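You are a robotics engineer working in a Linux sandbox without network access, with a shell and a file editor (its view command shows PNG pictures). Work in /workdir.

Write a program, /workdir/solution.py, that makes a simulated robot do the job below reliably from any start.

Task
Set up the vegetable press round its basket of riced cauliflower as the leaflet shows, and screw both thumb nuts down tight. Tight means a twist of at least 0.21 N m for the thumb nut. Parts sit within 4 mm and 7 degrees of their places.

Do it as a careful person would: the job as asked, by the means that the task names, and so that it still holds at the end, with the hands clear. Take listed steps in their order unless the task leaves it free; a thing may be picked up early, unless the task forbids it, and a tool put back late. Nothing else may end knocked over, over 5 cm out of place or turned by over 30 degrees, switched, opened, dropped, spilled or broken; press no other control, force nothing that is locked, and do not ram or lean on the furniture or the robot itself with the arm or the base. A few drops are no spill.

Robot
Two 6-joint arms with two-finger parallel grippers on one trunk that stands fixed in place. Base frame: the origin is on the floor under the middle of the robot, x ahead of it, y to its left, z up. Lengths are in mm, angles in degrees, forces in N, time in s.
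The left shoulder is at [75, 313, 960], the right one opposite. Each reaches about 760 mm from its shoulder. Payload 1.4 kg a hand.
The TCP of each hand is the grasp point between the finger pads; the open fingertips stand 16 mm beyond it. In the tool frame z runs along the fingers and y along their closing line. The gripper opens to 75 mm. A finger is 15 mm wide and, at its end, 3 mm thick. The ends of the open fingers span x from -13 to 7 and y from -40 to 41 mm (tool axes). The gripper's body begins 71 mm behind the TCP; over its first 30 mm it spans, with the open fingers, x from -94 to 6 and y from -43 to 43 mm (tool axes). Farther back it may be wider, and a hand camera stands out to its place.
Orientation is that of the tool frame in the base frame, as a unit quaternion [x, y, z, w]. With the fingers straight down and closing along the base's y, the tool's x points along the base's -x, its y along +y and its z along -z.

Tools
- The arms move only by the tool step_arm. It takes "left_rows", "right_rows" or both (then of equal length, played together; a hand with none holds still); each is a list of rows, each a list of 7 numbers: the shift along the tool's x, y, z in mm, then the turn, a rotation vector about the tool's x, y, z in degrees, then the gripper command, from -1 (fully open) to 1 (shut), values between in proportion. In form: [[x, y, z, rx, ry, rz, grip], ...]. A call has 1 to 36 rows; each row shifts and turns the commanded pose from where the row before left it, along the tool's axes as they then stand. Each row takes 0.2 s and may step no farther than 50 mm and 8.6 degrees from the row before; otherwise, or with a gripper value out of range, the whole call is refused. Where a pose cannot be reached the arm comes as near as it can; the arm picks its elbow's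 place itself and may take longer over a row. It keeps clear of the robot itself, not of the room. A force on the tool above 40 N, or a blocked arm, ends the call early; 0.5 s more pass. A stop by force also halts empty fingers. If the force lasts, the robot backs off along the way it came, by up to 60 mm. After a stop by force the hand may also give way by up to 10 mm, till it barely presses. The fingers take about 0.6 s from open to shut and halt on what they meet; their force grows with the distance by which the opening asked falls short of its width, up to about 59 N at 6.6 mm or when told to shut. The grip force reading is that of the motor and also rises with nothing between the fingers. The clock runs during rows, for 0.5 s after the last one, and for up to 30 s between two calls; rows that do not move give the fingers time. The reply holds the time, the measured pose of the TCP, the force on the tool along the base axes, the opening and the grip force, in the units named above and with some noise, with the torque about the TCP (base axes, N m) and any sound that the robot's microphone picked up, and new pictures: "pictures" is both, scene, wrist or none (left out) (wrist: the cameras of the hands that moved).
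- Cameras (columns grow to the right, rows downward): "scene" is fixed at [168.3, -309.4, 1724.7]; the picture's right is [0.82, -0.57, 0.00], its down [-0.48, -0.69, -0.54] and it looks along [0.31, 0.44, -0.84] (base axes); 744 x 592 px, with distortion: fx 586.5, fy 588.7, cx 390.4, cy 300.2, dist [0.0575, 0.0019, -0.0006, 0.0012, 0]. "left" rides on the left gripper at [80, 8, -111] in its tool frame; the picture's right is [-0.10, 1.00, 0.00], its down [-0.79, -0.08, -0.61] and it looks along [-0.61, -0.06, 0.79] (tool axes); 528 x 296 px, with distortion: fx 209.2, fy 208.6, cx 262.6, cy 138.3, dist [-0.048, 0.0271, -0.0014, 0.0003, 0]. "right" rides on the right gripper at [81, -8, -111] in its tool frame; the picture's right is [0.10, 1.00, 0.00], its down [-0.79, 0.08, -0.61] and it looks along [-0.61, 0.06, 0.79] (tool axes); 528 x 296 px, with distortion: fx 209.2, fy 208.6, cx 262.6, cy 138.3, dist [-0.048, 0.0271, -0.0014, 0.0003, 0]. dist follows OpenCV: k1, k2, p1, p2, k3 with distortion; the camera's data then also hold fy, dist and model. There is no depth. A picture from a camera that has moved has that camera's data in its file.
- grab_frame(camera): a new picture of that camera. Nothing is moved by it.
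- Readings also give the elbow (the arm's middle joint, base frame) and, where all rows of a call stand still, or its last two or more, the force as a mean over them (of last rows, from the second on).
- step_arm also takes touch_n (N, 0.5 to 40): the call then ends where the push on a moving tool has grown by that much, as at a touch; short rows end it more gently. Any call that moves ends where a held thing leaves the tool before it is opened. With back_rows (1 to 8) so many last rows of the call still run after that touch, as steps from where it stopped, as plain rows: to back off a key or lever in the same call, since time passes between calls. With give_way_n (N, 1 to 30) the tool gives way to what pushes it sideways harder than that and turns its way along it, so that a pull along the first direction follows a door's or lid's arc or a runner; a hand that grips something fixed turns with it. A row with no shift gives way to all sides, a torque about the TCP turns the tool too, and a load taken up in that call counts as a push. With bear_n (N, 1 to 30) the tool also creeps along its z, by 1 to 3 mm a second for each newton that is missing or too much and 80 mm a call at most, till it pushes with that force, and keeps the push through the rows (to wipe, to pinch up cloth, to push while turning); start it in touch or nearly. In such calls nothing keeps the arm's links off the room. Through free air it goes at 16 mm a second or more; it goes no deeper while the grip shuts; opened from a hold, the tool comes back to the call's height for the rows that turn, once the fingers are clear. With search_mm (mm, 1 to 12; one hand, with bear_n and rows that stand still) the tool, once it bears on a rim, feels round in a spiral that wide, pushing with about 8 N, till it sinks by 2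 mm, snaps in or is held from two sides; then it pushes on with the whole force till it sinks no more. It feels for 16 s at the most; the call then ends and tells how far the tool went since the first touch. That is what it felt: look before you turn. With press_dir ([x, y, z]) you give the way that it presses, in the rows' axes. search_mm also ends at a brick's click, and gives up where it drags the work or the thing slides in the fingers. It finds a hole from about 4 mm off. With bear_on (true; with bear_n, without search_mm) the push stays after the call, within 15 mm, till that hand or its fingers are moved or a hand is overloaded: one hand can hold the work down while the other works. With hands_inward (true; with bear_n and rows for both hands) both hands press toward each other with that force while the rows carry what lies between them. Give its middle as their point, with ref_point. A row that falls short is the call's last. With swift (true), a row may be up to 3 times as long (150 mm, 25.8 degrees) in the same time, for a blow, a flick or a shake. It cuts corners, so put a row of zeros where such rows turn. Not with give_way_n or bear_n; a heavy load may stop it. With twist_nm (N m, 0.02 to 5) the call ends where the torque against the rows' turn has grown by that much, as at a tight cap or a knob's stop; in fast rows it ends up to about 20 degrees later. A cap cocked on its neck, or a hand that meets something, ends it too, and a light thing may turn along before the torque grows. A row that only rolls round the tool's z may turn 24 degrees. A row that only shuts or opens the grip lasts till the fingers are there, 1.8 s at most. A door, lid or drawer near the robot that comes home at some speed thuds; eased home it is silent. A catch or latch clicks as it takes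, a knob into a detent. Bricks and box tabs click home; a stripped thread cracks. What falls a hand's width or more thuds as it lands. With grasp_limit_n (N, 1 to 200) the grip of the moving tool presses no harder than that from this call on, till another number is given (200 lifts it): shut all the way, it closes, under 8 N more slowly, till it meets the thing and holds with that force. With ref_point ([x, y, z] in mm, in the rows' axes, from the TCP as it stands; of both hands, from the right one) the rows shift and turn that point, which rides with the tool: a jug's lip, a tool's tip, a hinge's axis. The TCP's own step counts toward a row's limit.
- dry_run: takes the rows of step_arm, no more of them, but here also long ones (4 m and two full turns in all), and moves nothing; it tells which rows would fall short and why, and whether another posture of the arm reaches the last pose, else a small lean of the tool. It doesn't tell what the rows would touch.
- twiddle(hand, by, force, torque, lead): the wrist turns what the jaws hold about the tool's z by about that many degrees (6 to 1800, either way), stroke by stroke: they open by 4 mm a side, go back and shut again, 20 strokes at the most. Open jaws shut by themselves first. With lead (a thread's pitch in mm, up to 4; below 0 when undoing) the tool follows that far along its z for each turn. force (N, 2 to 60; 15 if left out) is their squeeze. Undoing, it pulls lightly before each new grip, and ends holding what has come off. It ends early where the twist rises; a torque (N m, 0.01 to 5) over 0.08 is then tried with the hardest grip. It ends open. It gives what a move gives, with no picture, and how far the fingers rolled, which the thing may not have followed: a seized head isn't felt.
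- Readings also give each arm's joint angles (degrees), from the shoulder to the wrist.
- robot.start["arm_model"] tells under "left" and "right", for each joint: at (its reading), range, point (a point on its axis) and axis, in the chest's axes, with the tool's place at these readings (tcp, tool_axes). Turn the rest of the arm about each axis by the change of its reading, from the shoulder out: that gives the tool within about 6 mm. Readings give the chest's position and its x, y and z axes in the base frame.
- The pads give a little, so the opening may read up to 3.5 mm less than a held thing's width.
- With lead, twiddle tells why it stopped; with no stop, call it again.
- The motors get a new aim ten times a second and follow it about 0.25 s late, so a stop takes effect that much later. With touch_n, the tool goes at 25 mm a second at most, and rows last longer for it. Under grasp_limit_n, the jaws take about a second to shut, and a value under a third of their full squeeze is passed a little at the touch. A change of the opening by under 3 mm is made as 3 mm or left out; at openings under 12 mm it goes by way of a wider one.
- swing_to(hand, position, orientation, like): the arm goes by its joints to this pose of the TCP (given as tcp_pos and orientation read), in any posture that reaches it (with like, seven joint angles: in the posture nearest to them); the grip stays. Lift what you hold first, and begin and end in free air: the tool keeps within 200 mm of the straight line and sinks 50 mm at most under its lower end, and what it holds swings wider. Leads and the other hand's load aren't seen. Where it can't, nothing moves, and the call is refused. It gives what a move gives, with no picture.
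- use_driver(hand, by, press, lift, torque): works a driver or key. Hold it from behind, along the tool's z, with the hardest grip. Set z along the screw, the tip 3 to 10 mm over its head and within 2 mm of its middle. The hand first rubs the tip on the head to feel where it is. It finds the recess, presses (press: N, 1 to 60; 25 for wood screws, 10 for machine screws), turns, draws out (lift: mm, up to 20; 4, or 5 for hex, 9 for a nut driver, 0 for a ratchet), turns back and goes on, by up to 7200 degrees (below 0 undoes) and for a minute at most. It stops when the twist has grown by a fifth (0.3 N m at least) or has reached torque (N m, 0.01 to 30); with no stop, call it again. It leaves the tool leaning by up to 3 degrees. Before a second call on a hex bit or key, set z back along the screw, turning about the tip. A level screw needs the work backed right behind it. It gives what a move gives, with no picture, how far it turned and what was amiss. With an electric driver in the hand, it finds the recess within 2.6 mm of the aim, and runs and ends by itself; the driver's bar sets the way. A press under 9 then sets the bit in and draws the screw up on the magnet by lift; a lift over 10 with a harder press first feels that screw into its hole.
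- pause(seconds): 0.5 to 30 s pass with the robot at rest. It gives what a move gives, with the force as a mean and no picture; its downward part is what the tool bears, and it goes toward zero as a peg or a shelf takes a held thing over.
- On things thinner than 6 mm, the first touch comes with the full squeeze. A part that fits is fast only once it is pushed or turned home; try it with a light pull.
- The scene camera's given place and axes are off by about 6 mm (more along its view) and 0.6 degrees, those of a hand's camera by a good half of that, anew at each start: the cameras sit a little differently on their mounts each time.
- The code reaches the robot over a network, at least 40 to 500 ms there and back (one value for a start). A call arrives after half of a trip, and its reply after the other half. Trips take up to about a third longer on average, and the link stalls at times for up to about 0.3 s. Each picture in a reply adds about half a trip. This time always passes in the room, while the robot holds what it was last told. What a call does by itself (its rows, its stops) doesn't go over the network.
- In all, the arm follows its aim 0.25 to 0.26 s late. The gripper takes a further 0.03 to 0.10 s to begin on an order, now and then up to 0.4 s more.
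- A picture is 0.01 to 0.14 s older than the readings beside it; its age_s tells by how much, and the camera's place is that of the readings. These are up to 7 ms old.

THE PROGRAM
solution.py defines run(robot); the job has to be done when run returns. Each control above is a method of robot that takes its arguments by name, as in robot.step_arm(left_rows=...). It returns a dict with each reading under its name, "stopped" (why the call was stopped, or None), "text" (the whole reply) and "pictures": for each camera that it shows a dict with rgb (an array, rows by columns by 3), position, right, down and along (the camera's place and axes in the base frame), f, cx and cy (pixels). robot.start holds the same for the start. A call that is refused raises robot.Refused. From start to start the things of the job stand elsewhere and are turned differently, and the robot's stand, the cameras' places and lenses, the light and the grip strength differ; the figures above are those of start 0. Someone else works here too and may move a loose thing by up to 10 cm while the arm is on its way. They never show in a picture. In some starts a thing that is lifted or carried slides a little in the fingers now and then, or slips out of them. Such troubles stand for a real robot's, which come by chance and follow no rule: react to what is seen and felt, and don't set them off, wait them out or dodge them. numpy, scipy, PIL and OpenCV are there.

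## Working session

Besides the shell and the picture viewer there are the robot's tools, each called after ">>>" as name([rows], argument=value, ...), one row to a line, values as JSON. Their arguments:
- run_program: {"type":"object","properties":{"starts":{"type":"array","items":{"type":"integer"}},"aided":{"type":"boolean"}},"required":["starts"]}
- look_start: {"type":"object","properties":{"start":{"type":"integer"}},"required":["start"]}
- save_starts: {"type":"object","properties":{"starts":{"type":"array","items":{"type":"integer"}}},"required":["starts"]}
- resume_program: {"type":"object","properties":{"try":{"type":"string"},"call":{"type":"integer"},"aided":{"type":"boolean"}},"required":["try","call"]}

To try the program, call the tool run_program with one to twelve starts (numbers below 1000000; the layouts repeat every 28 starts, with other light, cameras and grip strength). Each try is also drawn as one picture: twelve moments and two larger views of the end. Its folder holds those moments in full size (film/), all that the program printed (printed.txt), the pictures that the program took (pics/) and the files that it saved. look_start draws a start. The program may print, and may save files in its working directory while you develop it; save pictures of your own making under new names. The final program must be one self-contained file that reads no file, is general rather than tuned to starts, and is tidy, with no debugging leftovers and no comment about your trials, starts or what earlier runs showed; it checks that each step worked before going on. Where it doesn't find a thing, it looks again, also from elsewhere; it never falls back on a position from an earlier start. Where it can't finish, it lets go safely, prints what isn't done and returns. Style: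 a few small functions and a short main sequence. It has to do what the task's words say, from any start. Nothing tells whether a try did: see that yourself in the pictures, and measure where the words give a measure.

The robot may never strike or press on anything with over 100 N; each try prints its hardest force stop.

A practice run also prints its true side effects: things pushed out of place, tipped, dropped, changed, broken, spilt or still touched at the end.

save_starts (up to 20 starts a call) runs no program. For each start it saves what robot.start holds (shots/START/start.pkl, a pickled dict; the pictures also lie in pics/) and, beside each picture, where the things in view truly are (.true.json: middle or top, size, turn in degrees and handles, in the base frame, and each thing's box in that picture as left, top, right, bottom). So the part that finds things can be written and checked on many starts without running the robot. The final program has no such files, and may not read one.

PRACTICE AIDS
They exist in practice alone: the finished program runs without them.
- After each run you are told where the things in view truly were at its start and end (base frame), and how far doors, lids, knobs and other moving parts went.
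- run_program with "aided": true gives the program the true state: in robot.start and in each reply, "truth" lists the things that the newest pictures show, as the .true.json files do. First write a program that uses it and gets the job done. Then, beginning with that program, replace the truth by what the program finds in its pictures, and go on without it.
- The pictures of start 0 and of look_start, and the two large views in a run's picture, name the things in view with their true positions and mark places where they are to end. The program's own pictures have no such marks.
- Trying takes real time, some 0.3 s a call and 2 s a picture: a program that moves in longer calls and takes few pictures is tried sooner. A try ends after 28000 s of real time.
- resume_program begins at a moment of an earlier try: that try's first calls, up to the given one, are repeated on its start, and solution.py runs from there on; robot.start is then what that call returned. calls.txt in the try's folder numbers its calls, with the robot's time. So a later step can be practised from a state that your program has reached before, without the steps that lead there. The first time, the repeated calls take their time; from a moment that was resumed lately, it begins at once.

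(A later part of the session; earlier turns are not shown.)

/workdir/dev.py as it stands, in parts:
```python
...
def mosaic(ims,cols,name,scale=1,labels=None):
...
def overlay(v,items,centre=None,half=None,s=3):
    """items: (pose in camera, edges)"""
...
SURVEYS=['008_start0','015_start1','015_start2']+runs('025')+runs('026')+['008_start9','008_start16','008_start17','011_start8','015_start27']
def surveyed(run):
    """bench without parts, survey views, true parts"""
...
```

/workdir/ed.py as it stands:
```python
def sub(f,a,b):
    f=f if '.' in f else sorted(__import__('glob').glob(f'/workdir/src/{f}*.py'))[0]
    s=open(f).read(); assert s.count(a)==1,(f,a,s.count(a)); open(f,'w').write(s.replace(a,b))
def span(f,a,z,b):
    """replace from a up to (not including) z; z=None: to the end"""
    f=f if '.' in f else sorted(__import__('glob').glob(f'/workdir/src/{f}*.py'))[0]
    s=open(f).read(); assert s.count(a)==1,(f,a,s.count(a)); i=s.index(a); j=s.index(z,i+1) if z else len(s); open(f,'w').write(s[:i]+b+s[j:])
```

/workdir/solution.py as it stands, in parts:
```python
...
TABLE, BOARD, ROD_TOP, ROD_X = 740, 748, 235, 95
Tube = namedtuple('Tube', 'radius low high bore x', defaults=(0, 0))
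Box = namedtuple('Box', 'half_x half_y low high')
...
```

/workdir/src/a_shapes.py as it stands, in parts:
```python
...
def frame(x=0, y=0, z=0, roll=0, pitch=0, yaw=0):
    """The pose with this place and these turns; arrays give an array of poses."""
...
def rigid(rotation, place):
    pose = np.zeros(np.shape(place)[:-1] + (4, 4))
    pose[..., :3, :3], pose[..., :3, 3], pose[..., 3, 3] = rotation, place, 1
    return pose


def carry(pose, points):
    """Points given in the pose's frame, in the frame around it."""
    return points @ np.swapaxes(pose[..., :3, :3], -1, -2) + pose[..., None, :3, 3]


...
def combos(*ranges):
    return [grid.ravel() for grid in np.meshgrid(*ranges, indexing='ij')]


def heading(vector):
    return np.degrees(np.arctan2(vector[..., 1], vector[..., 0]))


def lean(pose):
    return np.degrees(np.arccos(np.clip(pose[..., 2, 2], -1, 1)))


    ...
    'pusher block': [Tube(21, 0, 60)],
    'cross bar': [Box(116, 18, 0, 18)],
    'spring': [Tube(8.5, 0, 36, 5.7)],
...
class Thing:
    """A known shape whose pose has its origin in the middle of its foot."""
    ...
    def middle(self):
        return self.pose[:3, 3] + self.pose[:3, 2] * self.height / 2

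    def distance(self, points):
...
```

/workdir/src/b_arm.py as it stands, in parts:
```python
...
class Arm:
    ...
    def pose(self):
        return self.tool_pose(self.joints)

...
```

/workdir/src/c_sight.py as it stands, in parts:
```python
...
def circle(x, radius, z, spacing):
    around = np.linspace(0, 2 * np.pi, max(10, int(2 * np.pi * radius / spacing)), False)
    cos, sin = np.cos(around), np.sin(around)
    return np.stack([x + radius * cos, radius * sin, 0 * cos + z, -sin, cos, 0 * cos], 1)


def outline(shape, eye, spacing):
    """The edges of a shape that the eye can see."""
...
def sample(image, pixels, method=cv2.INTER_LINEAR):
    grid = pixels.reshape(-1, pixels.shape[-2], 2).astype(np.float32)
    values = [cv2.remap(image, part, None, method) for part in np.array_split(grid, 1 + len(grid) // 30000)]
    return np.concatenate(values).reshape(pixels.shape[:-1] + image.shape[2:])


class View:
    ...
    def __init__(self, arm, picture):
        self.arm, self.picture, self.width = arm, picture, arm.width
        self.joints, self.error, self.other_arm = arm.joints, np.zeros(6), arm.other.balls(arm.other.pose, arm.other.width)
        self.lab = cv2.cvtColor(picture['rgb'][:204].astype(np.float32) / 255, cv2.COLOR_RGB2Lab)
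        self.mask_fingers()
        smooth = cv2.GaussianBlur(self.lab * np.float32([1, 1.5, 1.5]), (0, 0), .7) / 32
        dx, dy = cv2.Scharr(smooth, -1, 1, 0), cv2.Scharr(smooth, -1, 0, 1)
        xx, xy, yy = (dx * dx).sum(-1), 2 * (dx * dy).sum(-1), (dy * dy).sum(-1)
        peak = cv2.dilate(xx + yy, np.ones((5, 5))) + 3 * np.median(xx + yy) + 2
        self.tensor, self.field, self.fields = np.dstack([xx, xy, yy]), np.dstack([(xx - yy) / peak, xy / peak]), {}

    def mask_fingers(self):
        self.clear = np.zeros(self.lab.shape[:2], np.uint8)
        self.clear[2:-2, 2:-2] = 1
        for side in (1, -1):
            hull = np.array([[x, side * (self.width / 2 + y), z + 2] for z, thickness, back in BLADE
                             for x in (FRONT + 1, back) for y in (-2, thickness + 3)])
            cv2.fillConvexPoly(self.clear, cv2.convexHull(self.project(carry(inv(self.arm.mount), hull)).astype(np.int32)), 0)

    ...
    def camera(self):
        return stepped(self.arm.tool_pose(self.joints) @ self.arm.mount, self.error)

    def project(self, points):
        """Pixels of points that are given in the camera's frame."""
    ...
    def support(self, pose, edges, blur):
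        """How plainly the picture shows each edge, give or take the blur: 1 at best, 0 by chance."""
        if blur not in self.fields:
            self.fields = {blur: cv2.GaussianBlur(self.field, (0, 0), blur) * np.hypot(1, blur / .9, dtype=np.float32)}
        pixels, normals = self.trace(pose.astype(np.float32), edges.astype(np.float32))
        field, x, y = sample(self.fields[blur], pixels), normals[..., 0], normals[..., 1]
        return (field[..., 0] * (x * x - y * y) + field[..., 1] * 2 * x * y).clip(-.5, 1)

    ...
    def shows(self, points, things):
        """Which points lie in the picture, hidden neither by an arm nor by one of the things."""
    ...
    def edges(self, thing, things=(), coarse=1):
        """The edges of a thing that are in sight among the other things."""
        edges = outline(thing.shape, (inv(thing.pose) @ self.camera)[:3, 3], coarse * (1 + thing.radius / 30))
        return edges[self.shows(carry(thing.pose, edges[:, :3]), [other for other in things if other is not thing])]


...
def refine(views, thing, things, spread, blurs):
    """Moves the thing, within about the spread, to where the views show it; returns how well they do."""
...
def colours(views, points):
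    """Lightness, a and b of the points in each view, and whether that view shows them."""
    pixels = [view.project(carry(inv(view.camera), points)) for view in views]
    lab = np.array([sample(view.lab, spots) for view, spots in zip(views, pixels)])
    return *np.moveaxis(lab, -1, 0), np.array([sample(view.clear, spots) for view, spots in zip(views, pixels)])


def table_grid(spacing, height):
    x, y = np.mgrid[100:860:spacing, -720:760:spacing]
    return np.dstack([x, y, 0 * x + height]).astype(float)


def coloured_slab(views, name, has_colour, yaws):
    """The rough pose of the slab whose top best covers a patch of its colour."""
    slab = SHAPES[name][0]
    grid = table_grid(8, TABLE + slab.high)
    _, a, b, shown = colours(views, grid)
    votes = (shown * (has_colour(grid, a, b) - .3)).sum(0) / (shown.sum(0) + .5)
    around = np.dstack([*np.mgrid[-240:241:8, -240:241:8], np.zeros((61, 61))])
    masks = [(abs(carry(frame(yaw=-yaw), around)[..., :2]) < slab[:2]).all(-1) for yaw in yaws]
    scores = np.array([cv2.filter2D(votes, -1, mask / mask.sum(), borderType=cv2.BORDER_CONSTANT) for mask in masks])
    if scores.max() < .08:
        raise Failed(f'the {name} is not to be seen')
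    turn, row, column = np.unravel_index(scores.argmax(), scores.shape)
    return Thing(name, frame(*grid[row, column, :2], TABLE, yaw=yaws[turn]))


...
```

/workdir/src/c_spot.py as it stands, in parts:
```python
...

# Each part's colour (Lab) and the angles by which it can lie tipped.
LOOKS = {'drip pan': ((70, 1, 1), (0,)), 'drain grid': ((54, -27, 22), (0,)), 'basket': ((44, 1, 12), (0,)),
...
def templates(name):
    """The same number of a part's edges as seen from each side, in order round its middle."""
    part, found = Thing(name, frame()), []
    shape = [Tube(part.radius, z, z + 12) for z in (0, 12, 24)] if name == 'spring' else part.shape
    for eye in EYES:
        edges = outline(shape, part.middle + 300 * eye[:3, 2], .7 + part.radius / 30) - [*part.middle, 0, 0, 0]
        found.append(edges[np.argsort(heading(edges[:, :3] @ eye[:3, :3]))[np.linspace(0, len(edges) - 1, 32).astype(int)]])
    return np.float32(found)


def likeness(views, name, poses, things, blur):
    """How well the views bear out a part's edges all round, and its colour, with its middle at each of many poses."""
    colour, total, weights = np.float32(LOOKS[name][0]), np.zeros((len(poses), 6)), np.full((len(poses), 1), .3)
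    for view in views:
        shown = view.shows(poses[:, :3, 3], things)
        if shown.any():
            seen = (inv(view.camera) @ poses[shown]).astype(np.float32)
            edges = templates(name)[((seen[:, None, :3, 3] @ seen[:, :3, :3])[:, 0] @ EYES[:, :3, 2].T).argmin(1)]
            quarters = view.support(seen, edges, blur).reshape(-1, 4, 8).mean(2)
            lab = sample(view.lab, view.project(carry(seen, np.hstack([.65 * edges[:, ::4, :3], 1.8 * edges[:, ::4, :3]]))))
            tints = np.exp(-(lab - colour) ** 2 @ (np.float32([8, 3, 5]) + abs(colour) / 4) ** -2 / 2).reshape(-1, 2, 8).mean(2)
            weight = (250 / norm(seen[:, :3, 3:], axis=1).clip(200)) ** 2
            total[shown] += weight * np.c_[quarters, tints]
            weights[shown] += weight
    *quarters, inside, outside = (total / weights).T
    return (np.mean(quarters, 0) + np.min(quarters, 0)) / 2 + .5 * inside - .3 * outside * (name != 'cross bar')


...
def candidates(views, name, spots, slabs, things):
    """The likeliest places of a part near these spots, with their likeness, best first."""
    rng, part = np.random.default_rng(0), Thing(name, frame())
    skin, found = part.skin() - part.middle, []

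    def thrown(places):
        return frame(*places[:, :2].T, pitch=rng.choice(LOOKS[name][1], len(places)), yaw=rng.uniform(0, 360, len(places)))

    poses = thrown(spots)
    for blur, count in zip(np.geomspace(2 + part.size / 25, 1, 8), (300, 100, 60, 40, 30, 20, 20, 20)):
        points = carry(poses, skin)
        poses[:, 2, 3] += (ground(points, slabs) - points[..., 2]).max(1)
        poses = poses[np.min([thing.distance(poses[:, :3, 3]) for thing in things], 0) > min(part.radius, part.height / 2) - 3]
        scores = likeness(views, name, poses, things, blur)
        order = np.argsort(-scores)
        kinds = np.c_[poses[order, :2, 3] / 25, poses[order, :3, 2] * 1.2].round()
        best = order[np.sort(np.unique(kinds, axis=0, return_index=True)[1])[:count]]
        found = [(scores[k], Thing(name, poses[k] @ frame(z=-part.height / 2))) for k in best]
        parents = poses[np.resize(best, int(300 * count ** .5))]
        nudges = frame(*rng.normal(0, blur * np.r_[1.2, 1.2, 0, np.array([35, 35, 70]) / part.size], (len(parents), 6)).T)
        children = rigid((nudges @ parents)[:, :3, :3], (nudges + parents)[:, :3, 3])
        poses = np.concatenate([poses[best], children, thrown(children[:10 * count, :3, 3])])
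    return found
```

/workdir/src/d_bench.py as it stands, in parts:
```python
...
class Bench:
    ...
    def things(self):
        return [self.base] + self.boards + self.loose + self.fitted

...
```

```bash
cd /workdir && cat x7.py && echo ------- && cat x9.py && echo ------- && cat x11.py && echo ------ && cat d4.py && echo ---- && cat p1.py
```

```text
def shot(r,tag,v,*things):
    r.note(shot=tag,call=v.call,items=[(t.name,inv(v.camera)@t.pose) for t in things])
_look=Arm.look
def look(a):
    v=_look(a);v.call=len(a.robot.log)-1;return v
Arm.look=look
def pick(b,part,goal):
    r=b.arms[0].robot;n=part.name;mouth,seat=SEATS[n];H,c=holds(n);res=[];low=max(seat,mouth-30)
    for a in b.arms:
        T1,r1=taking(b,a,part,H);T2,r2=placing(b,a,part,frame(z=low-seat)@goal,mouth-low+12,H);k=(r1+r2+c).argmin();res.append(((r1+r2+c)[k],a.side,a,H[k],T1[k],T2[k]))
    risk,_,a,hold,T1,T2=min(res);b.park(a.other);a.set_opening(75)
    print('==',n,a.name,round(180-lean(hold)),round(risk,1));truth=part.middle
    V=[]
    for k in range(2): V.append(b.watch(a,part.middle,165+part.radius*.6,V))
    S=np.array([3,3,1.5,.5,.5,2 if n=='cross bar' else .01])
    m=refine(V,part,b.things,S,[4,3,2,2,1,1]);print('  seen',round(m,2),part.middle-truth)
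    T1=taking(b,a,part,hold[None])[0][0];rel=inv(part.pose)@T1
    b.move(a,T1@BACK_OFF);V.append(a.look());m=refine(V,part,b.things,S,[2,1,1]);print('  hover',round(m,2),part.middle-truth)
    for v in V: shot(r,'pre',v,part)
    T1=part.pose@rel;a.set_opening(GRIPS[n].width+20);a.follow([T1@frame(z=-10)],pace=10);a.follow([T1],pace=4);c0=r.calls;a.settle(T1);say(a,f'  at{r.calls-c0} {step_between(T1,a.pose)[:3]}')
    a.set_opening(0);say(a,'  shut');a.load,a.hold=part,inv(a.pose)@part.pose;a.hold[1,3]=hold[1,3]
    p0=part.pose;a.follow([frame(z=40)@a.pose],pace=10);inhand(b,a,'lift')
    if a.width<GRIPS[n].width*.5:
        print('LOST');b.lost=getattr(b,'lost',0)+1;assert b.lost<3;a.load=None;part.pose=p0;return pick(b,part,goal)
    return a,T2
def inhand(b,a,tag):
    part=a.load;v=a.look();part.pose=a.pose@a.hold;p0=part.nudged(np.zeros(6));mid=frame(z=part.height/2)
    s=1+part.radius/25;m=refine([v],part,b.things,np.array([s,s,s,3,3,2 if part.name=='cross bar' else .01]),[4,3,2,2,1,1]);a.hold=inv(a.pose)@part.pose
    print('  ',tag,round(m,2),step_between(p0@mid,part.pose@mid),a.width);shot(a.robot,tag,v,part,*([b.base]+b.fitted[-1:] if tag!='lift' else []));return v
def place(b,a,goal):
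    r=a.robot;part=a.load;n=part.name;mouth,seat=SEATS[n];low=max(seat,mouth-30)
    T=placing(b,a,part,frame(z=low-seat)@goal,mouth-low+12,a.hold[None])[0][0];goal=frame(z=seat-low)@T@a.hold
    at=lambda z:frame(z=z-seat)@goal@inv(a.hold);foot=lambda:(a.pose@a.hold)[:3,3]-goal[:3,3]
    b.move(a,at(mouth+20));inhand(b,a,'over');a.follow([at(mouth+6)],pace=5);a.settle(at(mouth+6));inhand(b,a,'near')
    v=b.watch(a.other,part.pose[:3,3],170+part.radius*.6,[a.look()]);shot(r,'help',v,part,b.base,*b.fitted[-1:]);checkpoint(b,'over '+n)
    if n=='thumb nut': return
    a.follow([at(mouth-8)],pace=2,touch_n=6);say(a,f'  down {foot()}')
    if foot()[2]>mouth-seat-3:
        a.play(np.zeros((3,6)),bear_n=6,search_mm=4,press_dir=list(map(float,-a.pose[2,:3])));a.aim=a.motors;say(a,f'  search {foot()}')
    for k in range(2):
        s=a.follow([at(low-7)],pace=4,touch_n=6);say(a,f'  seat {foot()}')
        if s: break
    if foot()[2]>mouth-seat-3: a.look();a.other.look();raise SystemExit
    part.pose=a.pose@a.hold
    for h in (a,a.other): shot(r,'seat',h.look(),part)
    a.set_opening(GRIPS[n].width+8);a.load=None;a.follow([a.pose@frame(z=-25),frame(z=30)@a.pose@frame(z=-25)],pace=10);a.set_opening(75)
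    b.loose.remove(part);b.fitted.append(part);part.pose=goal;V=[a.look(),a.other.look()]
    m=refine(V,part,b.things,np.array([1,1,4,1,1,.01]),[4,3,2,2,1,1]);print('  end',round(m,2),step_between(goal,part.pose))
    for v in V: shot(r,'end',v,part)
    part.pose=goal
def main(r):
    b=resumed(r)
    if not b: b=Bench(r);b.survey();seed(b,which(b));checkpoint(b,'survey')
    for n,(mouth,seat) in SEATS.items():
        goals=sorted([b.base.pose@frame(x,0,seat) for x in ((95,-95) if n in('spring','collar','thumb nut') else (0,))],key=lambda g:-g[1,3])
        for goal in goals[sum(t.name==n for t in b.fitted):]:
            a=next((a for a in b.arms if a.load),None) or pick(b,max([t for t in b.loose if t.name==n],key=lambda t:t.pose[1,3]),goal)[0]
            place(b,a,goal)
            if n==LAST: return
-------
def about(p,ang): return frame(*p)@frame(yaw=ang)@frame(*-p)
def tr(a,name='thumb nut'):
    t=a.reply.get('truth') or []
    return [(x['centre'][2],x['yaw'],x['tilt']) for x in t if x['name']==name and (x['centre'][2]>800)]
def swing(b,a,nut):
    H,c=holds(nut.name);ang=np.arange(0,-720,-5);T=frame(*nut.pose[:3,3],yaw=ang)@inv(H)[:,None];obs=[t for t in b.obstacles(a)[:-1] if t is not nut]
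    ok=(a.gaps(np.array([T,frame(z=-20)@T]),obs,44)>[30,12,3]).all((0,-1));best=(0,)
    for i in range(len(H)):
        n=0
        for j in range(len(ang)):
            n=n+1 if ok[i,j] else 0
            best=max(best,(n-10*c[i],n,i,j))
    _,n,i,j=best;return T[i,j-n+1:j+1]
def main(r):
    b=resumed(r);a=b.arms[0];nut=a.load
    if len(b.fitted)<12:
        nut.pose=b.base.pose@frame(95,0,228);a.set_opening(44);a.load=None;a.follow([a.pose@BACK_OFF]);b.loose.remove(nut);b.fitted.append(nut)
        nut=b.loose[0];goal=b.base.pose@frame(-95,0,233);a=pick(b,nut,goal)[0];place(b,a,goal);b.park(a.other)
        rod=goal[:3,3]+[0,0,4];foot=lambda:((a.pose@a.hold)[:3,3]-rod).round(1);T0=frame(*(rod-(a.pose@a.hold)[:3,3]))@a.pose
        S=np.stack(combos(*[np.arange(-7,7.1,.5)]*2),1);odds=np.exp(-(S**2).sum(1)/8);K=np.exp(-(cdist(S,S)/1.5)**2)
        drift=np.zeros(2);top=0
        for k in range(20):
            s=S[(K@odds).argmax()];at=lambda z:frame(*(s-drift),z)@T0;a.settle(at(top+3),1);fs=[foot()];z=top+.5
            while len(fs)<7:
                a.follow([at(z-2)],pace=2,push=0 if len(fs)==1 else 3.5);fs.append(foot())
                if len(fs)>2 and fs[-1][2]>z-.6: break
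                z=fs[-1][2]
            a.look();f=foot();print(s,*fs,a.reading('wrist_force'),[x['centre'] for x in a.reply['truth'] if x['name']=='thumb nut'][-1])
            a.follow([at(top+3)],push=0)
            if foot()[2]<f[2]+1.5 and f[2]<-1: break
            odds*=1-.9*np.exp(-(norm(S-f[:2],axis=1)/1.5)**4);drift+=(f[:2]-s)/2
        else: return
        say(a,f'caught {foot()}');nut.pose=frame(*(a.pose@a.hold)[:3,3]);a.follow([a.pose],push=0);a.set_opening(44);a.load=None;a.follow([a.pose@BACK_OFF]);b.loose.remove(nut);b.fitted.append(nut);checkpoint(b,'both')
    done=[0,0]
    for rnd in range(8):
        for i,nut in enumerate(b.fitted[-2:]):
            if done[i]: continue
            _,_,a,W=max((len(W),a.side,a,W) for a in b.arms for W in [swing(b,a,nut)]);b.park(a.other);m=len(W)//2;b.move(a,W[m]@frame(z=-25));a.set_opening(44);out=[];a.follow(W[m::-1])
            for k in range(7):
                a.settle(W[0],1.5);a.set_opening(0);assert a.width>27
                a.follow(W,push=0);tq=a.reading('wrist_torque')[2];out.append(float(tq));dz=frame(z=-len(W)*5/360*1.25);W=dz@W;nut.pose=dz@nut.pose
                if k==6 or tq>.5: a.look();print(i,a.name[0],len(W)*5,round(180-lean(W[0])),out,round(a.pose[2,3]-W[0,2,3],1),tr(a),tr(a,'cross bar'),tr(a,'spring'),tr(a,'spring collar'))
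                a.set_opening(44);a.follow(W[::-1])
                if tq>.5: done[i]=1;break
            a.follow(list(W[:m])+[W[m]@frame(z=-25)])
        checkpoint(b,'round')
        if all(done): break
-------
def main(r):
    b=resumed(r)
    for i,nut in enumerate(b.fitted[-2:]):
        _,_,a,W=max((len(W),a.side,a,W) for a in b.arms for W in [swing(b,a,nut)]);b.park(a.other);m=len(W)//2;b.move(a,W[m]@frame(z=-25));a.set_opening(44);a.follow(W[m::-1])
        for k in range(7):
            a.settle(W[0],1.5);a.set_opening(0);out=[];s=None
            if i==0:
              for j in range(3,len(W),3):
                a.follow([W[j]],push=0);tq=a.reading('wrist_torque')[2];out.append(float(tq))
                if tq>.12: a.look();out.append(tr(a)[0][1])
                if tq>.5: s=1;break
            else: s=a.follow(W,push=0,twist_nm=.3);say(a)
            dz=frame(z=-len(W)*5/360*1.25);W=dz@W;nut.pose=dz@nut.pose
            a.look();print(i,out,a.reading('wrist_torque'),tr(a))
            a.set_opening(44);j=norm(step_between(W,a.pose),axis=1).argmin();a.follow(W[j::-1],push=0)
            if s and i==0: break
        a.follow(list(W[:m])+[W[m]@frame(z=-25)])
------
from dev import *
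ORDER=['drain grid','basket','drip pan','press plate','pusher block','cross bar','collar','thumb nut','spring']
ims=[];labs=[]
for run in (SURVEYS[int(sys.argv[1])::2] if sys.argv[1] in '01' else sys.argv[1:]):
    b,V,T=surveyed(run);s=run[4:];t0=time.time()
    for n in ORDER:
        small=n in ORDER[6:];G=table_grid(6 if small or n=='cross bar' else 10,750).reshape(-1,3)
        C=candidates(V,n,G,[b.base]+b.boards,b.things+b.furniture[:2]);K=[]
        for sc,t in C:
            if all(norm(t.middle-u.middle)>t.radius*1.5 for _,u in K): K.append((sc,t))
        s+=f' |{n[-3:]}'
        for k,(sc,t) in enumerate(K[:2+small]):
            u=min([u for u in T if u.name==n],key=lambda u:norm(u.middle-t.middle));e=norm(u.middle-t.middle);dl=abs(lean(t.pose)-lean(u.pose))
            if (k<=small and (e>6 or dl>15)) or (k>small and e<10):
                v=min([v for v in V if v.shows(t.middle[None],b.things)[0]],key=lambda v:norm(v.camera[:3,3]-t.middle));h=int(t.size*1.1+14);ims.append(overlay(v,[(inv(v.camera)@t.pose,v.edges(t,coarse=2))],v.project(carry(inv(v.camera),t.middle[None]))[0],h,70/h));labs.append(f'{run[9:]}{n[-3:]}{sc*100:.0f} {e:.0f}')
            if k<=small: b.loose.append(t);s+=f' {sc*100:.0f}'+(f'!{e:.0f}' if e>6 else '')+(f'~{dl:.0f}' if dl>15 else '')
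            else: s+=f'({sc*100:.0f}{"T" if e<10 else ""})'
    print(s,f'{time.time()-t0:.0f}s',flush=True)
    if ims: mosaic(ims,10,'a'+sys.argv[1][-1],1,labs)
----
from dev import *
for i in range(28):
    L=layout(i);b=Bench(Fake(i));b.base=L[0];b.boards=sorted([t for t in L if t.name=='board'],key=lambda t:-t.pose[1,3]);b.loose=[t for t in L if t.name in GRIPS]
    b.furniture+=[t for t in L if t.name=='leaflet']+[Thing('wall', b.boards[-1].pose @ frame(y=-390))]
    s=f'{i:2d}';t0=time.time()
    for n,(mouth,seat) in SEATS.items():
        goals=sorted([b.base.pose@frame(x,0,seat) for x in ((95,-95) if n in('spring','collar','thumb nut') else (0,))],key=lambda g:-g[1,3])
        for part,goal in zip(sorted([t for t in b.loose if t.name==n],key=lambda t:-t.pose[1,3]),goals):
            H,c=holds(n);res=[];low=max(seat,mouth-30)
            for a in b.arms:
                r1=taking(b,a,part,H)[1];r2=placing(b,a,part,frame(z=low-seat)@goal,mouth-low+12,H)[1];r=r1+r2+c;k=r.argmin();res.append((r[k],a.name[0],180-lean(H[k]),r1.min(),r2.min()))
            r=min(res);s+=f" {n.split()[-1][:3]}:"+(f"{r[1]}{r[2]:.0f}/{r[0]:.1f}" if r[0]<99 else f"X({min(x[3] for x in res):.1f},{min(x[4] for x in res):.1f})")
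            b.loose.remove(part);part.pose=goal;b.fitted.append(part)
    print(s,f'{time.time()-t0:.0f}s')
```

View /workdir/start0/pics/000_scene.png

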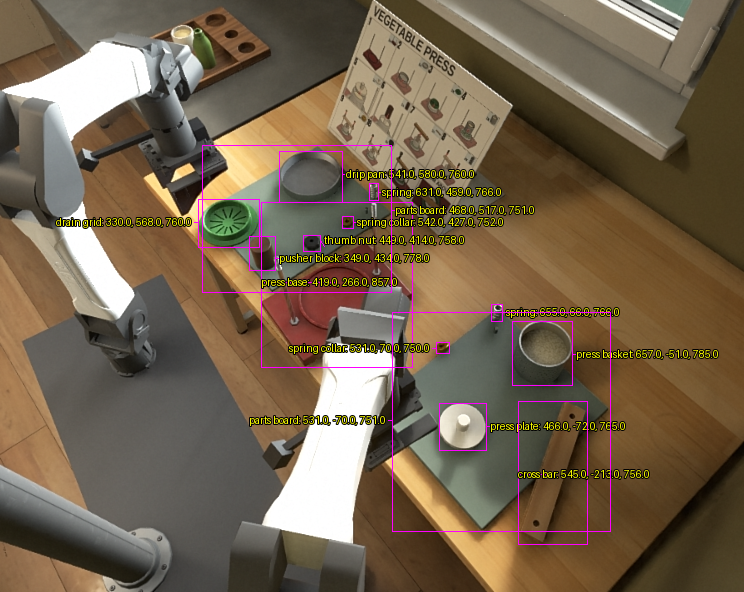

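```bash
cd /workdir && cat > d6.py <<'E'
from dev import *
import collections
R=collections.defaultdict(list);ims=[];labs=[]
for run in SURVEYS[3::2]:
    b,V,T=surveyed(run)
    for v in V:
        L=np.ascontiguousarray(v.lab[...,0]);v.m=cv2.GaussianBlur(abs(L-cv2.medianBlur(L,5)),(0,0),1.5)
    for t in T:
        S=[v for v in V if v.shows(t.middle[None],b.things+[u for u in T if u is not t])[0]]
        for v in S:
            seen=inv(v.camera)@t.pose@frame(z=t.height/2);d=norm(seen[:3,3]);e=templates(t.name)[((seen[:3,3]@seen[:3,:3])@EYES[:,:3,2].T).argmin()]
            px=v.project(carry(seen,.5*e[:,:3]));R[t.name,d>350].append(np.median(sample(v.m,px[None])))
            px=v.project(carry(seen,1.8*e[:,:3]));R['out',d>350].append(np.median(sample(v.m,px[None])))
        if t.name=='spring' and S:
            v=min(S,key=lambda v:norm(v.camera[:3,3]-t.middle));c=v.project(carry(inv(v.camera),t.middle[None]))[0]
            a=overlay(v,[],c,30,2);keep=v.picture['rgb'];v.picture['rgb']=np.dstack([(v.m*40).clip(0,255).astype(np.uint8)]*3);ims.append(np.vstack([a,overlay(v,[],c,30,2)]));v.picture['rgb']=keep;labs.append(f'{run[9:]} {norm(v.camera[:3,3]-t.middle):.0f}')
for k in sorted(R): print(k,len(R[k]),np.percentile(R[k],[10,50,90]))
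mosaic(ims,12,'a',1,labs)
E
python3 d6.py
```

```text
('basket', np.False_) 21 [0.75 1.12 1.38]
('basket', np.True_) 114 [0.65 1.03 1.92]
('collar', np.False_) 80 [1.86 3.24 6.61]
('collar', np.True_) 290 [ 4.17  7.69 14.67]
('cross bar', np.False_) 12 [0.21 0.47 0.57]
('cross bar', np.True_) 97 [0.31 0.59 1.33]
('drain grid', np.False_) 16 [0.48 2.19 4.36]
('drain grid', np.True_) 69 [2.16 3.55 6.51]
('drip pan', np.False_) 27 [0.21 0.35 0.57]
('drip pan', np.True_) 111 [0.23 0.47 1.08]
('out', np.False_) 381 [0.24 0.48 0.82]
('out', np.True_) 1416 [0.31 0.73 1.98]
('press plate', np.False_) 39 [0.28 0.4  0.67]
('press plate', np.True_) 108 [0.3  0.59 1.42]
('pusher block', np.False_) 36 [0.24 0.54 0.74]
('pusher block', np.True_) 73 [0.36 0.64 1.63]
('spring', np.False_) 56 [ 2.49  5.19 10.01]
('spring', np.True_) 308 [3.27 5.13 8.81]
('thumb nut', np.False_) 94 [0.5  1.04 2.17]
('thumb nut', np.True_) 246 [1.15 2.69 4.73]
```

View /workdir/v/a.png

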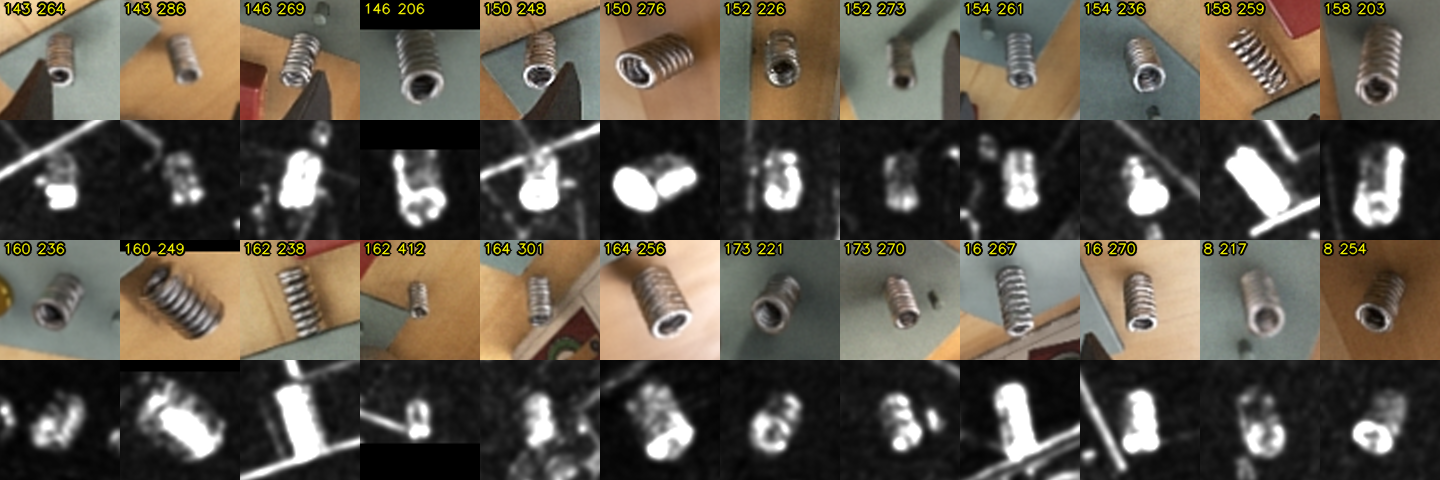

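```bash
cd /workdir && python3 - <<'E'
from ed import *
sub('a',"'cross bar': [Box(116, 18, 0, 18)],","'cross bar': [Box(116, 18, 0, 18)] + [Tube(4.8, 0, 18, 0, x) for x in (ROD_X, -ROD_X)],")
sub('c_si',"""        self.lab = cv2.cvtColor(picture['rgb'][:204].astype(np.float32) / 255, cv2.COLOR_RGB2Lab)
        self.mask_fingers()
        smooth = cv2.GaussianBlur(self.lab * np.float32([1, 1.5, 1.5]), (0, 0), .7) / 32
""","""        lab = cv2.cvtColor(picture['rgb'][:204].astype(np.float32) / 255, cv2.COLOR_RGB2Lab)
        mottling = cv2.morphologyEx(cv2.GaussianBlur(abs(lab - cv2.medianBlur(lab, 5))[..., 0], (0, 0), 1), cv2.MORPH_OPEN, np.ones((5, 5)))
        self.lab = np.dstack([lab, np.tanh(mottling / 2)])
        self.mask_fingers()
        smooth = cv2.GaussianBlur(lab * np.float32([1, 1.5, 1.5]), (0, 0), .7) / 32
""")
sub('c_si','"""Lightness, a and b of the points','"""Lightness, a, b and mottling of the points')
sub('c_si',"_, a, b, shown = colours","_, a, b, _, shown = colours")
span('c_sp',"# Each part's colour","EYES =",'''# Each part's colour (Lab) and the angles by which it can lie tipped. The springs shine and are known by their mottling instead.
LOOKS = {'drain grid': ((54, -27, 22), (0,)), 'basket': ((44, 1, 12), (0,)), 'drip pan': ((70, 1, 1), (0,)),
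         'press plate': ((82, 1, 6), (0,)), 'pusher block': ((32, 10, 15), (0, 0, 90)), 'cross bar': ((50, 12, 28), (0,) * 4),
         'collar': ((42, 4, 36), (0, 30)), 'thumb nut': ((24, 1, 1), (0, 46, 90, 180)), 'spring': ((48, 2, 6), (0, 90, 90))}
''')
sub('c_sp',"""        found.append(edges[np.argsort(heading(edges[:, :3] @ eye[:3, :3]))[np.linspace(0, len(edges) - 1, 32).astype(int)]])
""","""        edges = edges[np.argsort(heading(edges[:, :3] @ eye[:3, :3]))]
        weights = np.cumsum(1 + 6 * (name == 'cross bar') * (abs(edges[:, 3]) < .99))
        found.append(edges[np.searchsorted(weights, (np.arange(32) + .5) / 32 * weights[-1])])
""")
sub('c_sp',"""    colour, total, weights = np.float32(LOOKS[name][0]), np.zeros((len(poses), 6)), np.full((len(poses), 1), .3)
""","""    colour, total, weights = np.float32([*LOOKS[name][0], 1]), np.zeros((len(poses), 6)), np.full((len(poses), 1), .4)
    tolerance = np.float32([40, 7, 12, .3] if name == 'spring' else [8, 3, 5, 9] + abs(colour) / 4)
""")
sub('c_sp',"@ (np.float32([8, 3, 5]) + abs(colour) / 4) ** -2 / 2)","@ tolerance ** -2 / 2)")
sub('c_sp',".clip(200)) ** 2",".clip(250)) ** 2")
sub('c_sp',"poses = thrown(spots)","poses = thrown(np.repeat(spots, len(LOOKS[name][1]), 0))")
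E
cat > d4.py <<'E'
from dev import *
ims=[];labs=[]
for run in (SURVEYS[int(sys.argv[1])::2] if sys.argv[1] in '01' else sys.argv[1:]):
    b,V,T=surveyed(run);s=run[9:];t0=time.time()
    for n in LOOKS:
        small=n in ('collar','thumb nut','spring');G=table_grid(8,750).reshape(-1,3);s+=f' |{n[-3:]}'
        for k in range(2+small if small or n=='cross bar' else 1):
            sc,t=candidates(V,n,G,[b.base]+b.boards,b.things+b.furniture[:2])[0]
            u=min([u for u in T if u.name==n],key=lambda u:norm(u.middle-t.middle));e=norm(u.middle-t.middle);dl=abs(lean(t.pose)-lean(u.pose))
            if (k<=small and (e>6 or dl>15)) or (k>small and (e<10 or sc>.45)):
                v=min([v for v in V if v.shows(t.middle[None],b.things)[0]] or V,key=lambda v:norm(v.camera[:3,3]-t.middle));h=int(t.size*1.1+14);ims.append(overlay(v,[(inv(v.camera)@t.pose,outline(t.shape,(inv(t.pose)@v.camera)[:3,3],3))],v.project(carry(inv(v.camera),t.middle[None]))[0].clip(-500,900),h,70/h));labs.append(f'{run[9:]}{n[-3:]}{sc*100:.0f} {e:.0f}')
            if k<=small: b.loose.append(t);s+=f' {sc*100:.0f}'+(f'!{e:.0f}' if e>6 else '')+(f'~{dl:.0f}' if dl>15 else '')
            else: s+=f'({sc*100:.0f}{"T" if e<10 else ""})'
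    print(s,f'{time.time()-t0:.0f}s',flush=True)
    if ims: mosaic(ims,10,'a'+sys.argv[1][-1],1,labs)
E
(python3 d4.py 0 > o0.txt 2>&1 & python3 d4.py 1 > o1.txt 2>&1; wait; cat o0.txt o1.txt)
```

```text
Still running in the background as job /tmp/bash_jobs.1000/8e571c8d8756 (pid 4460).
```

```bash
cd /workdir && cat o0.txt o1.txt | sed 's/ |rid/ /;s/ |ket//;s/ |pan//;s/ |ate//;s/ |ock//' && python3 -c "
import cv2,numpy as np
a=[cv2.imread(f'v/a{i}.png') for i in (0,1)];cv2.imwrite('v/a.png',np.vstack(a))"
```

```text
0  66 62 52 77 80 |bar 50!13(42) |lar 69 73(72T) |nut 66 57(39) |ing 46 44(28) 81s
2  75 61 47 68 82 |bar 43!103(44) |lar 59 69(58T) |nut 70 63(41) |ing 51 43(27) 69s
144  75 55 62 74 80 |bar 49(45) |lar 61 71(67T) |nut 66 65(35) |ing 55 43(42) 67s
147  69 53 53 74 74 |bar 48(43) |lar 70 85(85T) |nut 70 47(40) |ing 59 37(30) 67s
151  84 56 52 62 76 |bar 41(39) |lar 66 45(49T) |nut 66 63(40) |ing 50 47(29) 68s
153  57 57 56 67 79 |bar 43!621(42) |lar 63 51(56T) |nut 64 62(36) |ing 50!8 40(28) 69s
155  68 49 58 75 67 |bar 45!460(43) |lar 52 55(55T) |nut 69 59(40) |ing 53!8 45(34) 66s
159  74 61 63 84 78 |bar 45!31(42) |lar 75 76(76T) |nut 68 60(35) |ing 54 50!6~23(33) 71s
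161  81 44 47 80 82 |bar 50(44) |lar 67 64(36) |nut 64 62(41) |ing 56 52(27) 70s
163  80 47 51 62 68 |bar 45(36) |lar 57 54(58T) |nut 62 48(34) |ing 43 37(27) 72s
165  56 57 44 68 63 |bar 54(40) |lar 61 56(33) |nut 66 58(31) |ing 43 43(25) 74s
9  70 47 59 58 75 |bar 44!11(42) |lar 58 74(74T) |nut 60 54(44) |ing 44 45(38) 81s
17  72 60 50 64 72 |bar 55(48) |lar 55 56(53T) |nut 65 63(38) |ing 45 38(28) 84s
27  50!13 55 53 63 61 |bar 51(39) |lar 56 49(54T) |nut 65 63(43) |ing 51 39(29) 66s
1  69 57 61 78 72 |bar 67(48) |lar 58 60(59T) |nut 69 67(43) |ing 52 52(29) 69s
143  83 65 53 85 71 |bar 59(48) |lar 63 64(63T) |nut 65 48(39) |ing 47 42(27) 66s
146  68 74 58 72 70 |bar 44!9(43) |lar 67 64(73T) |nut 68 61(39) |ing 48 45(31) 67s
150  69 59 56 75 72 |bar 61(49) |lar 72 65(30) |nut 70 59(44) |ing 50 46(30) 64s
152  27 48 54 72 61 |bar 39!688(36) |lar 66 48(48T) |nut 67 64(37) |ing 37 27!12(25) 64s
154  79 46 48 63 72 |bar 53(42) |lar 70 85(61T) |nut 59 57(48) |ing 40 40(31) 67s
158  79 59 51 78 70 |bar 48!198(46T) |lar 55~29 64(46T) |nut 66 41(41) |ing 47 41(29) 69s
160  89 60 55 64 82 |bar 45(41) |lar 76 56(62T) |nut 57 52(41) |ing 57 46(27) 68s
162  63 63 62 80 68 |bar 64(46) |lar 67 67(67T) |nut 73 51(39) |ing 52 42!418(39T) 67s
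164  66 61 48 69 69 |bar 45!11(44) |lar 66 70(70T) |nut 56 48!244(46T) |ing 50 48(39) 73s
173  60 34!52 62 63 72 |bar 55(42) |lar 73 78(78T) |nut 73 50(40) |ing 44 42(40) 69s
16  63 54 58 66 66 |bar 39!340(37) |lar 70 48(49T) |nut 63 57(42) |ing 56 42(36) 86s
8  77 56 51 70 80 |bar 45(42) |lar 66 64(35) |nut 64 58(35) |ing 47 43(25) 80s
```

View /workdir/v/a.png

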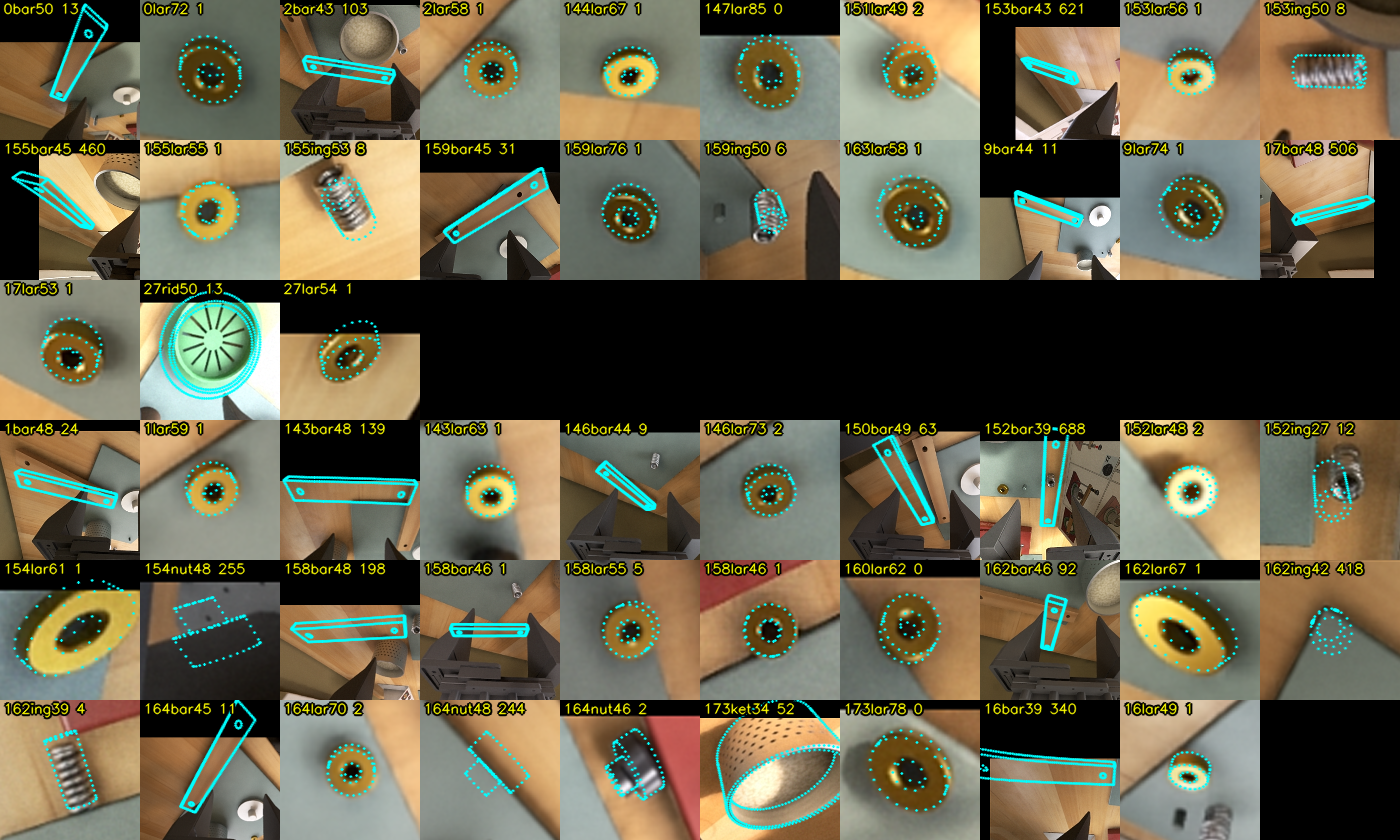

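```bash
cd /workdir && cat > src/c_spot.py <<'E'


# ---------------------------------------------------------------- spotting loose parts

# Each part's colour (Lab) and the angles by which it can lie tipped.
# The bar looks like the table and is known by the colour of its holes; the springs shine and are known by their mottling.
LOOKS = {'drain grid': ((54, -27, 22), (0,)), 'basket': ((44, 1, 12), (0,)), 'drip pan': ((70, 1, 1), (0,)),
         'press plate': ((82, 1, 6), (0,)), 'pusher block': ((32, 10, 15), (0, 90)), 'collar': ((42, 4, 36), (0, 30)),
         'thumb nut': ((24, 1, 1), (0, 46, 90, 180)), 'spring': ((48, 2, 6), (0, 90, 90)), 'cross bar': ((16, 6, 10), (0, 0, 0, 0))}
EYES = frame(*combos(0, 0, 0, 0, np.arange(6, 180, 12), np.arange(0, 360, 20)))


@cache
def templates(name):
    """For each side that a part is seen from: 32 of its edges in order round its middle, 8 points on it and 8 beside it."""
    part, rings = Thing(name, frame()), []
    shape = [Tube(part.radius, z, z + 12) for z in (0, 12, 24)] if name == 'spring' else part.shape[:1] if name == 'cross bar' else part.shape
    for eye in EYES:
        edges = outline(shape, part.middle + 300 * eye[:3, 2], .7 + part.radius / 30) - [*part.middle, 0, 0, 0]
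        rings.append(edges[np.argsort(heading(edges[:, :3] @ eye[:3, :3]))[np.linspace(0, len(edges) - 1, 32).astype(int)]])
    rings = np.float32(rings)
    points = np.hstack([scale * rings[:, ::4, :3] for scale in (.65, 1.8)])
    if name == 'cross bar':
        points[:] = np.vstack([circle(x, radius, 9, 9)[::3, :3] for radius in (1.5, 11) for x in (ROD_X, -ROD_X)])
    return rings, points


def likeness(views, name, poses, things, blur):
    """How well the views bear out a part's edges all round, and its colour, with its middle at each of many poses."""
    colour, total, weights = np.float32([*LOOKS[name][0], 1]), np.zeros((len(poses), 6)), np.full((len(poses), 1), .4)
    tolerance = np.float32([40, 7, 12, .3] if name == 'spring' else [8, 3, 5, 9] + abs(colour) / 4)
    for view in views:
        shown = view.shows(poses[:, :3, 3], things)
        if shown.any():
            seen = (inv(view.camera) @ poses[shown]).astype(np.float32)
            sides = ((seen[:, None, :3, 3] @ seen[:, :3, :3])[:, 0] @ EYES[:, :3, 2].T).argmin(1)
            edges, points = (template[sides] for template in templates(name))
            quarters = view.support(seen, edges, blur).reshape(-1, 4, 8).mean(2)
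            tints = np.exp(-(sample(view.lab, view.project(carry(seen, points))) - colour) ** 2 @ tolerance ** -2 / 2)
            weight = (250 / norm(seen[:, :3, 3:], axis=1).clip(250)) ** 2
            total[shown] += weight * np.c_[quarters, tints.reshape(-1, 2, 8).mean(2)]
            weights[shown] += weight
    *quarters, inside, outside = (total / weights).T
    return (np.mean(quarters, 0) + np.min(quarters, 0)) / 2 + .5 * inside - .3 * outside


def ground(points, slabs):
    """The height of the table, or of a slab on it, under each point."""
    heights = np.full(points.shape[:-1], float(TABLE))
    for slab in slabs:
        box = slab.shape[0]
        heights[(abs((points - slab.pose[:3, 3]) @ slab.pose[:3, :2]) < box[:2]).all(-1)] = TABLE + box.high + ROUNDING
    return heights


def spot(views, name, places, slabs, things):
    """The likeness and the pose of the likeliest such part that rests near one of the places and is none of the things."""
    rng, part = np.random.default_rng(0), Thing(name, frame())
    skin = part.skin() - part.middle

    def thrown(somewhere):
        return frame(*somewhere[:, :2].T, pitch=rng.choice(LOOKS[name][1], len(somewhere)), yaw=rng.uniform(0, 360, len(somewhere)))

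    poses = thrown(np.repeat(places, len(LOOKS[name][1]), 0))
    for blur, count in zip(np.geomspace(2 + part.size / 25, 1, 9), (300, 100, 60, 40, 30, 20, 20, 10, 10)):
        points = carry(poses, skin)
        poses[:, 2, 3] += (ground(points, slabs) - points[..., 2]).max(1)
        poses = poses[np.min([thing.distance(poses[:, :3, 3] + [0, 0, 3]) for thing in things], 0) > 5.5]
        scores = likeness(views, name, poses, things, blur)
        order = np.argsort(-scores)
        kinds = np.c_[poses[order, :2, 3] / 25, poses[order, :3, 2] * 1.2].round()
        best = poses[order[np.sort(np.unique(kinds, axis=0, return_index=True)[1])[:count]]]
        parents = np.resize(best, (int(300 * count ** .5), 4, 4))
        parents = parents @ frame(rng.normal(0, 5 * blur * (name == 'cross bar'), len(parents)))
        nudges = frame(*rng.normal(0, blur * np.r_[1.2, 1.2, 0, np.array([35, 35, 70]) / part.size], (len(parents), 6)).T)
        children = rigid((nudges @ parents)[:, :3, :3], (nudges + parents)[:, :3, 3])
        poses = np.concatenate([best, children, thrown(children[:10 * count, :3, 3])])
    return scores.max(), best[0] @ frame(z=-part.height / 2)
E
cat > d6.py <<'E'
from dev import *
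n=sys.argv[2]
for run in SURVEYS[int(sys.argv[1])::2]:
    b,V,T=surveyed(run);t0=time.time();u=[t for t in T if t.name==n][0];b.loose=[t for t in T if t is not u];TH=b.things+b.furniture[:2]
    w=Thing(n,u.pose);best=max((refine(V,w2:=Thing(n,u.pose@frame(pitch=p)),TH,np.array([4,4,3,3,3,2]),[4,3,2,1]),i,w2) for i,p in enumerate((0,-2*lean(u.pose))))[2]
    mid=best.pose@frame(z=u.height/2);ts=likeness(V,n,mid[None],TH,1)[0]
    H=np.array([sample(v.lab,v.project(carry(inv(v.camera)@mid,templates(n)[1][:1,:8])))[0] for v in V if v.shows(carry(mid,templates(n)[1][0,:8]),TH).all()]).reshape(-1,4)
    sc,P=spot(V,n,table_grid(8,750).reshape(-1,3),[b.base]+b.boards,TH)
    print(run[9:],f'true {ts:.2f} found {sc:.2f} e {norm(Thing(n,P).middle-u.middle):.0f}',u.middle[:2].round(),len(H)//8,np.median(H,0).round(1) if len(H) else '',flush=True)
E
(python3 d6.py 0 'cross bar' > o0.txt 2>&1 & python3 d6.py 1 'cross bar' > o1.txt 2>&1; wait; cat o0.txt o1.txt)
```

```text
0 true 0.36 found 0.36 e 1 [ 544. -219.] 4 [34.3 11.3 26.8  0.5]
2 true 0.35 found 0.35 e 1 [ 500. -413.] 5 [23.3 12.  21.9  0.7]
144 true 0.34 found 0.39 e 282 [ 563. -349.] 4 [32.2 11.7 25.7  0.7]
147 true 0.39 found 0.36 e 2 [ 394. -254.] 5 [25.  12.1 25.3  0.9]
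151 true 0.49 found 0.46 e 3 [ 448. -333.] 5 [33.   9.3 26.1  0.8]
153 true 0.24 found 0.26 e 367 [ 407. -414.] 4 [29.  11.7 25.3  0.5]
155 true 0.49 found 0.49 e 1 [ 382. -223.] 4 [15.8 12.4 21.4  1. ]
159 true 0.50 found 0.49 e 1 [ 402. -346.] 5 [24.9 11.4 22.6  0.5]
161 true 0.42 found 0.45 e 2 [ 539. -320.] 6 [16.  11.4 20.4  0.7]
163 true 0.39 found 0.39 e 1 [ 461. -295.] 7 [33.2 14.5 30.8  0.9]
165 true 0.43 found 0.41 e 2 [ 319. -359.] 4 [27.2  8.9 20.8  0.7]
9 true 0.38 found 0.29 e 661 [ 304. -361.] 6 [37.9  9.3 21.2  0.7]
17 true 0.36 found 0.36 e 3 [ 432. -350.] 8 [25.5 12.8 26.1  0.7]
27 true 0.50 found 0.49 e 1 [ 432. -330.] 6 [25.7  9.1 23.7  0.9]
1 true 0.55 found 0.54 e 2 [ 377. -330.] 9 [24.  10.2 21.   0.7]
143 true 0.46 found 0.48 e 1 [ 432. -313.] 6 [34.9 11.6 24.9  0.7]
146 true 0.34 found 0.33 e 2 [ 477. -351.] 6 [24.7 10.5 21.8  0.6]
150 true 0.58 found 0.57 e 2 [ 296. -234.] 4 [17.8  9.8 18.5  0.9]
152 true 0.33 found 0.33 e 238 [ 313. -445.] 3 [46.  11.5 32.5  0.6]
154 true 0.49 found 0.45 e 2 [ 441. -304.] 7 [17.2  7.9 17.   0.7]
158 true 0.25 found 0.30 e 514 [ 588. -320.] 5 [30.8 14.5 26.1  0.6]
160 true 0.46 found 0.48 e 3 [ 367. -299.] 4 [28.3 11.5 23.7  0.6]
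162 true 0.56 found 0.56 e 1 [ 451. -241.] 8 [19.5 10.6 20.5  0.7]
164 true 0.28 found 0.40 e 434 [ 324. -276.] 3 [45.3 10.8 25.9  0.4]
173 true 0.56 found 0.54 e 1 [ 291. -447.] 1 [6.1 8.  7.9 0.7]
16 true 0.10 found 0.25 e 630 [ 187. -538.] 1 [36.   6.8 17.3  0.4]
8 true 0.45 found 0.47 e 1 [ 401. -335.] 5 [13.7  9.  16.1  0.6]
```

```bash
cd /workdir && python3 - <<'E'
from ed import *
sub('c_sp',"# The bar looks like the table and is known by the colour of its holes; the springs shine and are known by their mottling.","# The shiny springs are known by their mottling, and so are the holes of the bar, whose wood looks like the table.")
sub('c_sp',"((16, 6, 10), (0, 0, 0, 0))","((20, 11, 22), (0, 0, 0, 0))")
sub('c_sp',"[40, 7, 12, .3] if name == 'spring' else","[40, 7, 12, .3] if name in ('spring', 'cross bar') else")
E
sed -i 's/table_grid(8,750).reshape(-1,3)/(G:=table_grid(7,750))[np.min([t.distance(G) for t in [b.base]+b.boards],0)<150]/' d6.py
(python3 d6.py 0 'cross bar' > o0.txt 2>&1 & python3 d6.py 1 'cross bar' > o1.txt 2>&1; wait; cat o0.txt o1.txt | cut -d'[' -f1 | tr '\n' '|')
```

```text
0 true 0.38 found 0.37 e 1 |2 true 0.33 found 0.32 e 3 |144 true 0.37 found 0.39 e 2 |147 true 0.55 found 0.53 e 2 |151 true 0.54 found 0.55 e 3 |153 true 0.29 found 0.31 e 2 |155 true 0.62 found 0.62 e 0 |159 true 0.45 found 0.45 e 1 |161 true 0.43 found 0.44 e 3 |163 true 0.51 found 0.55 e 1 |165 true 0.40 found 0.38 e 4 |9 true 0.39 found 0.39 e 3 |17 true 0.46 found 0.47 e 4 |27 true 0.56 found 0.58 e 1 |1 true 0.57 found 0.54 e 2 |143 true 0.63 found 0.64 e 0 |146 true 0.35 found 0.35 e 4 |150 true 0.64 found 0.62 e 3 |152 true 0.41 found 0.40 e 2 |154 true 0.44 found 0.45 e 2 |158 true 0.34 found 0.35 e 2 |160 true 0.45 found 0.46 e 2 |162 true 0.59 found 0.59 e 2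 |164 true 0.30 found 0.41 e 6 |173 true 0.59 found 0.57 e 1 |16 true 0.09 found 0.25 e 653 |8 true 0.35 found 0.38 e 5 |
```

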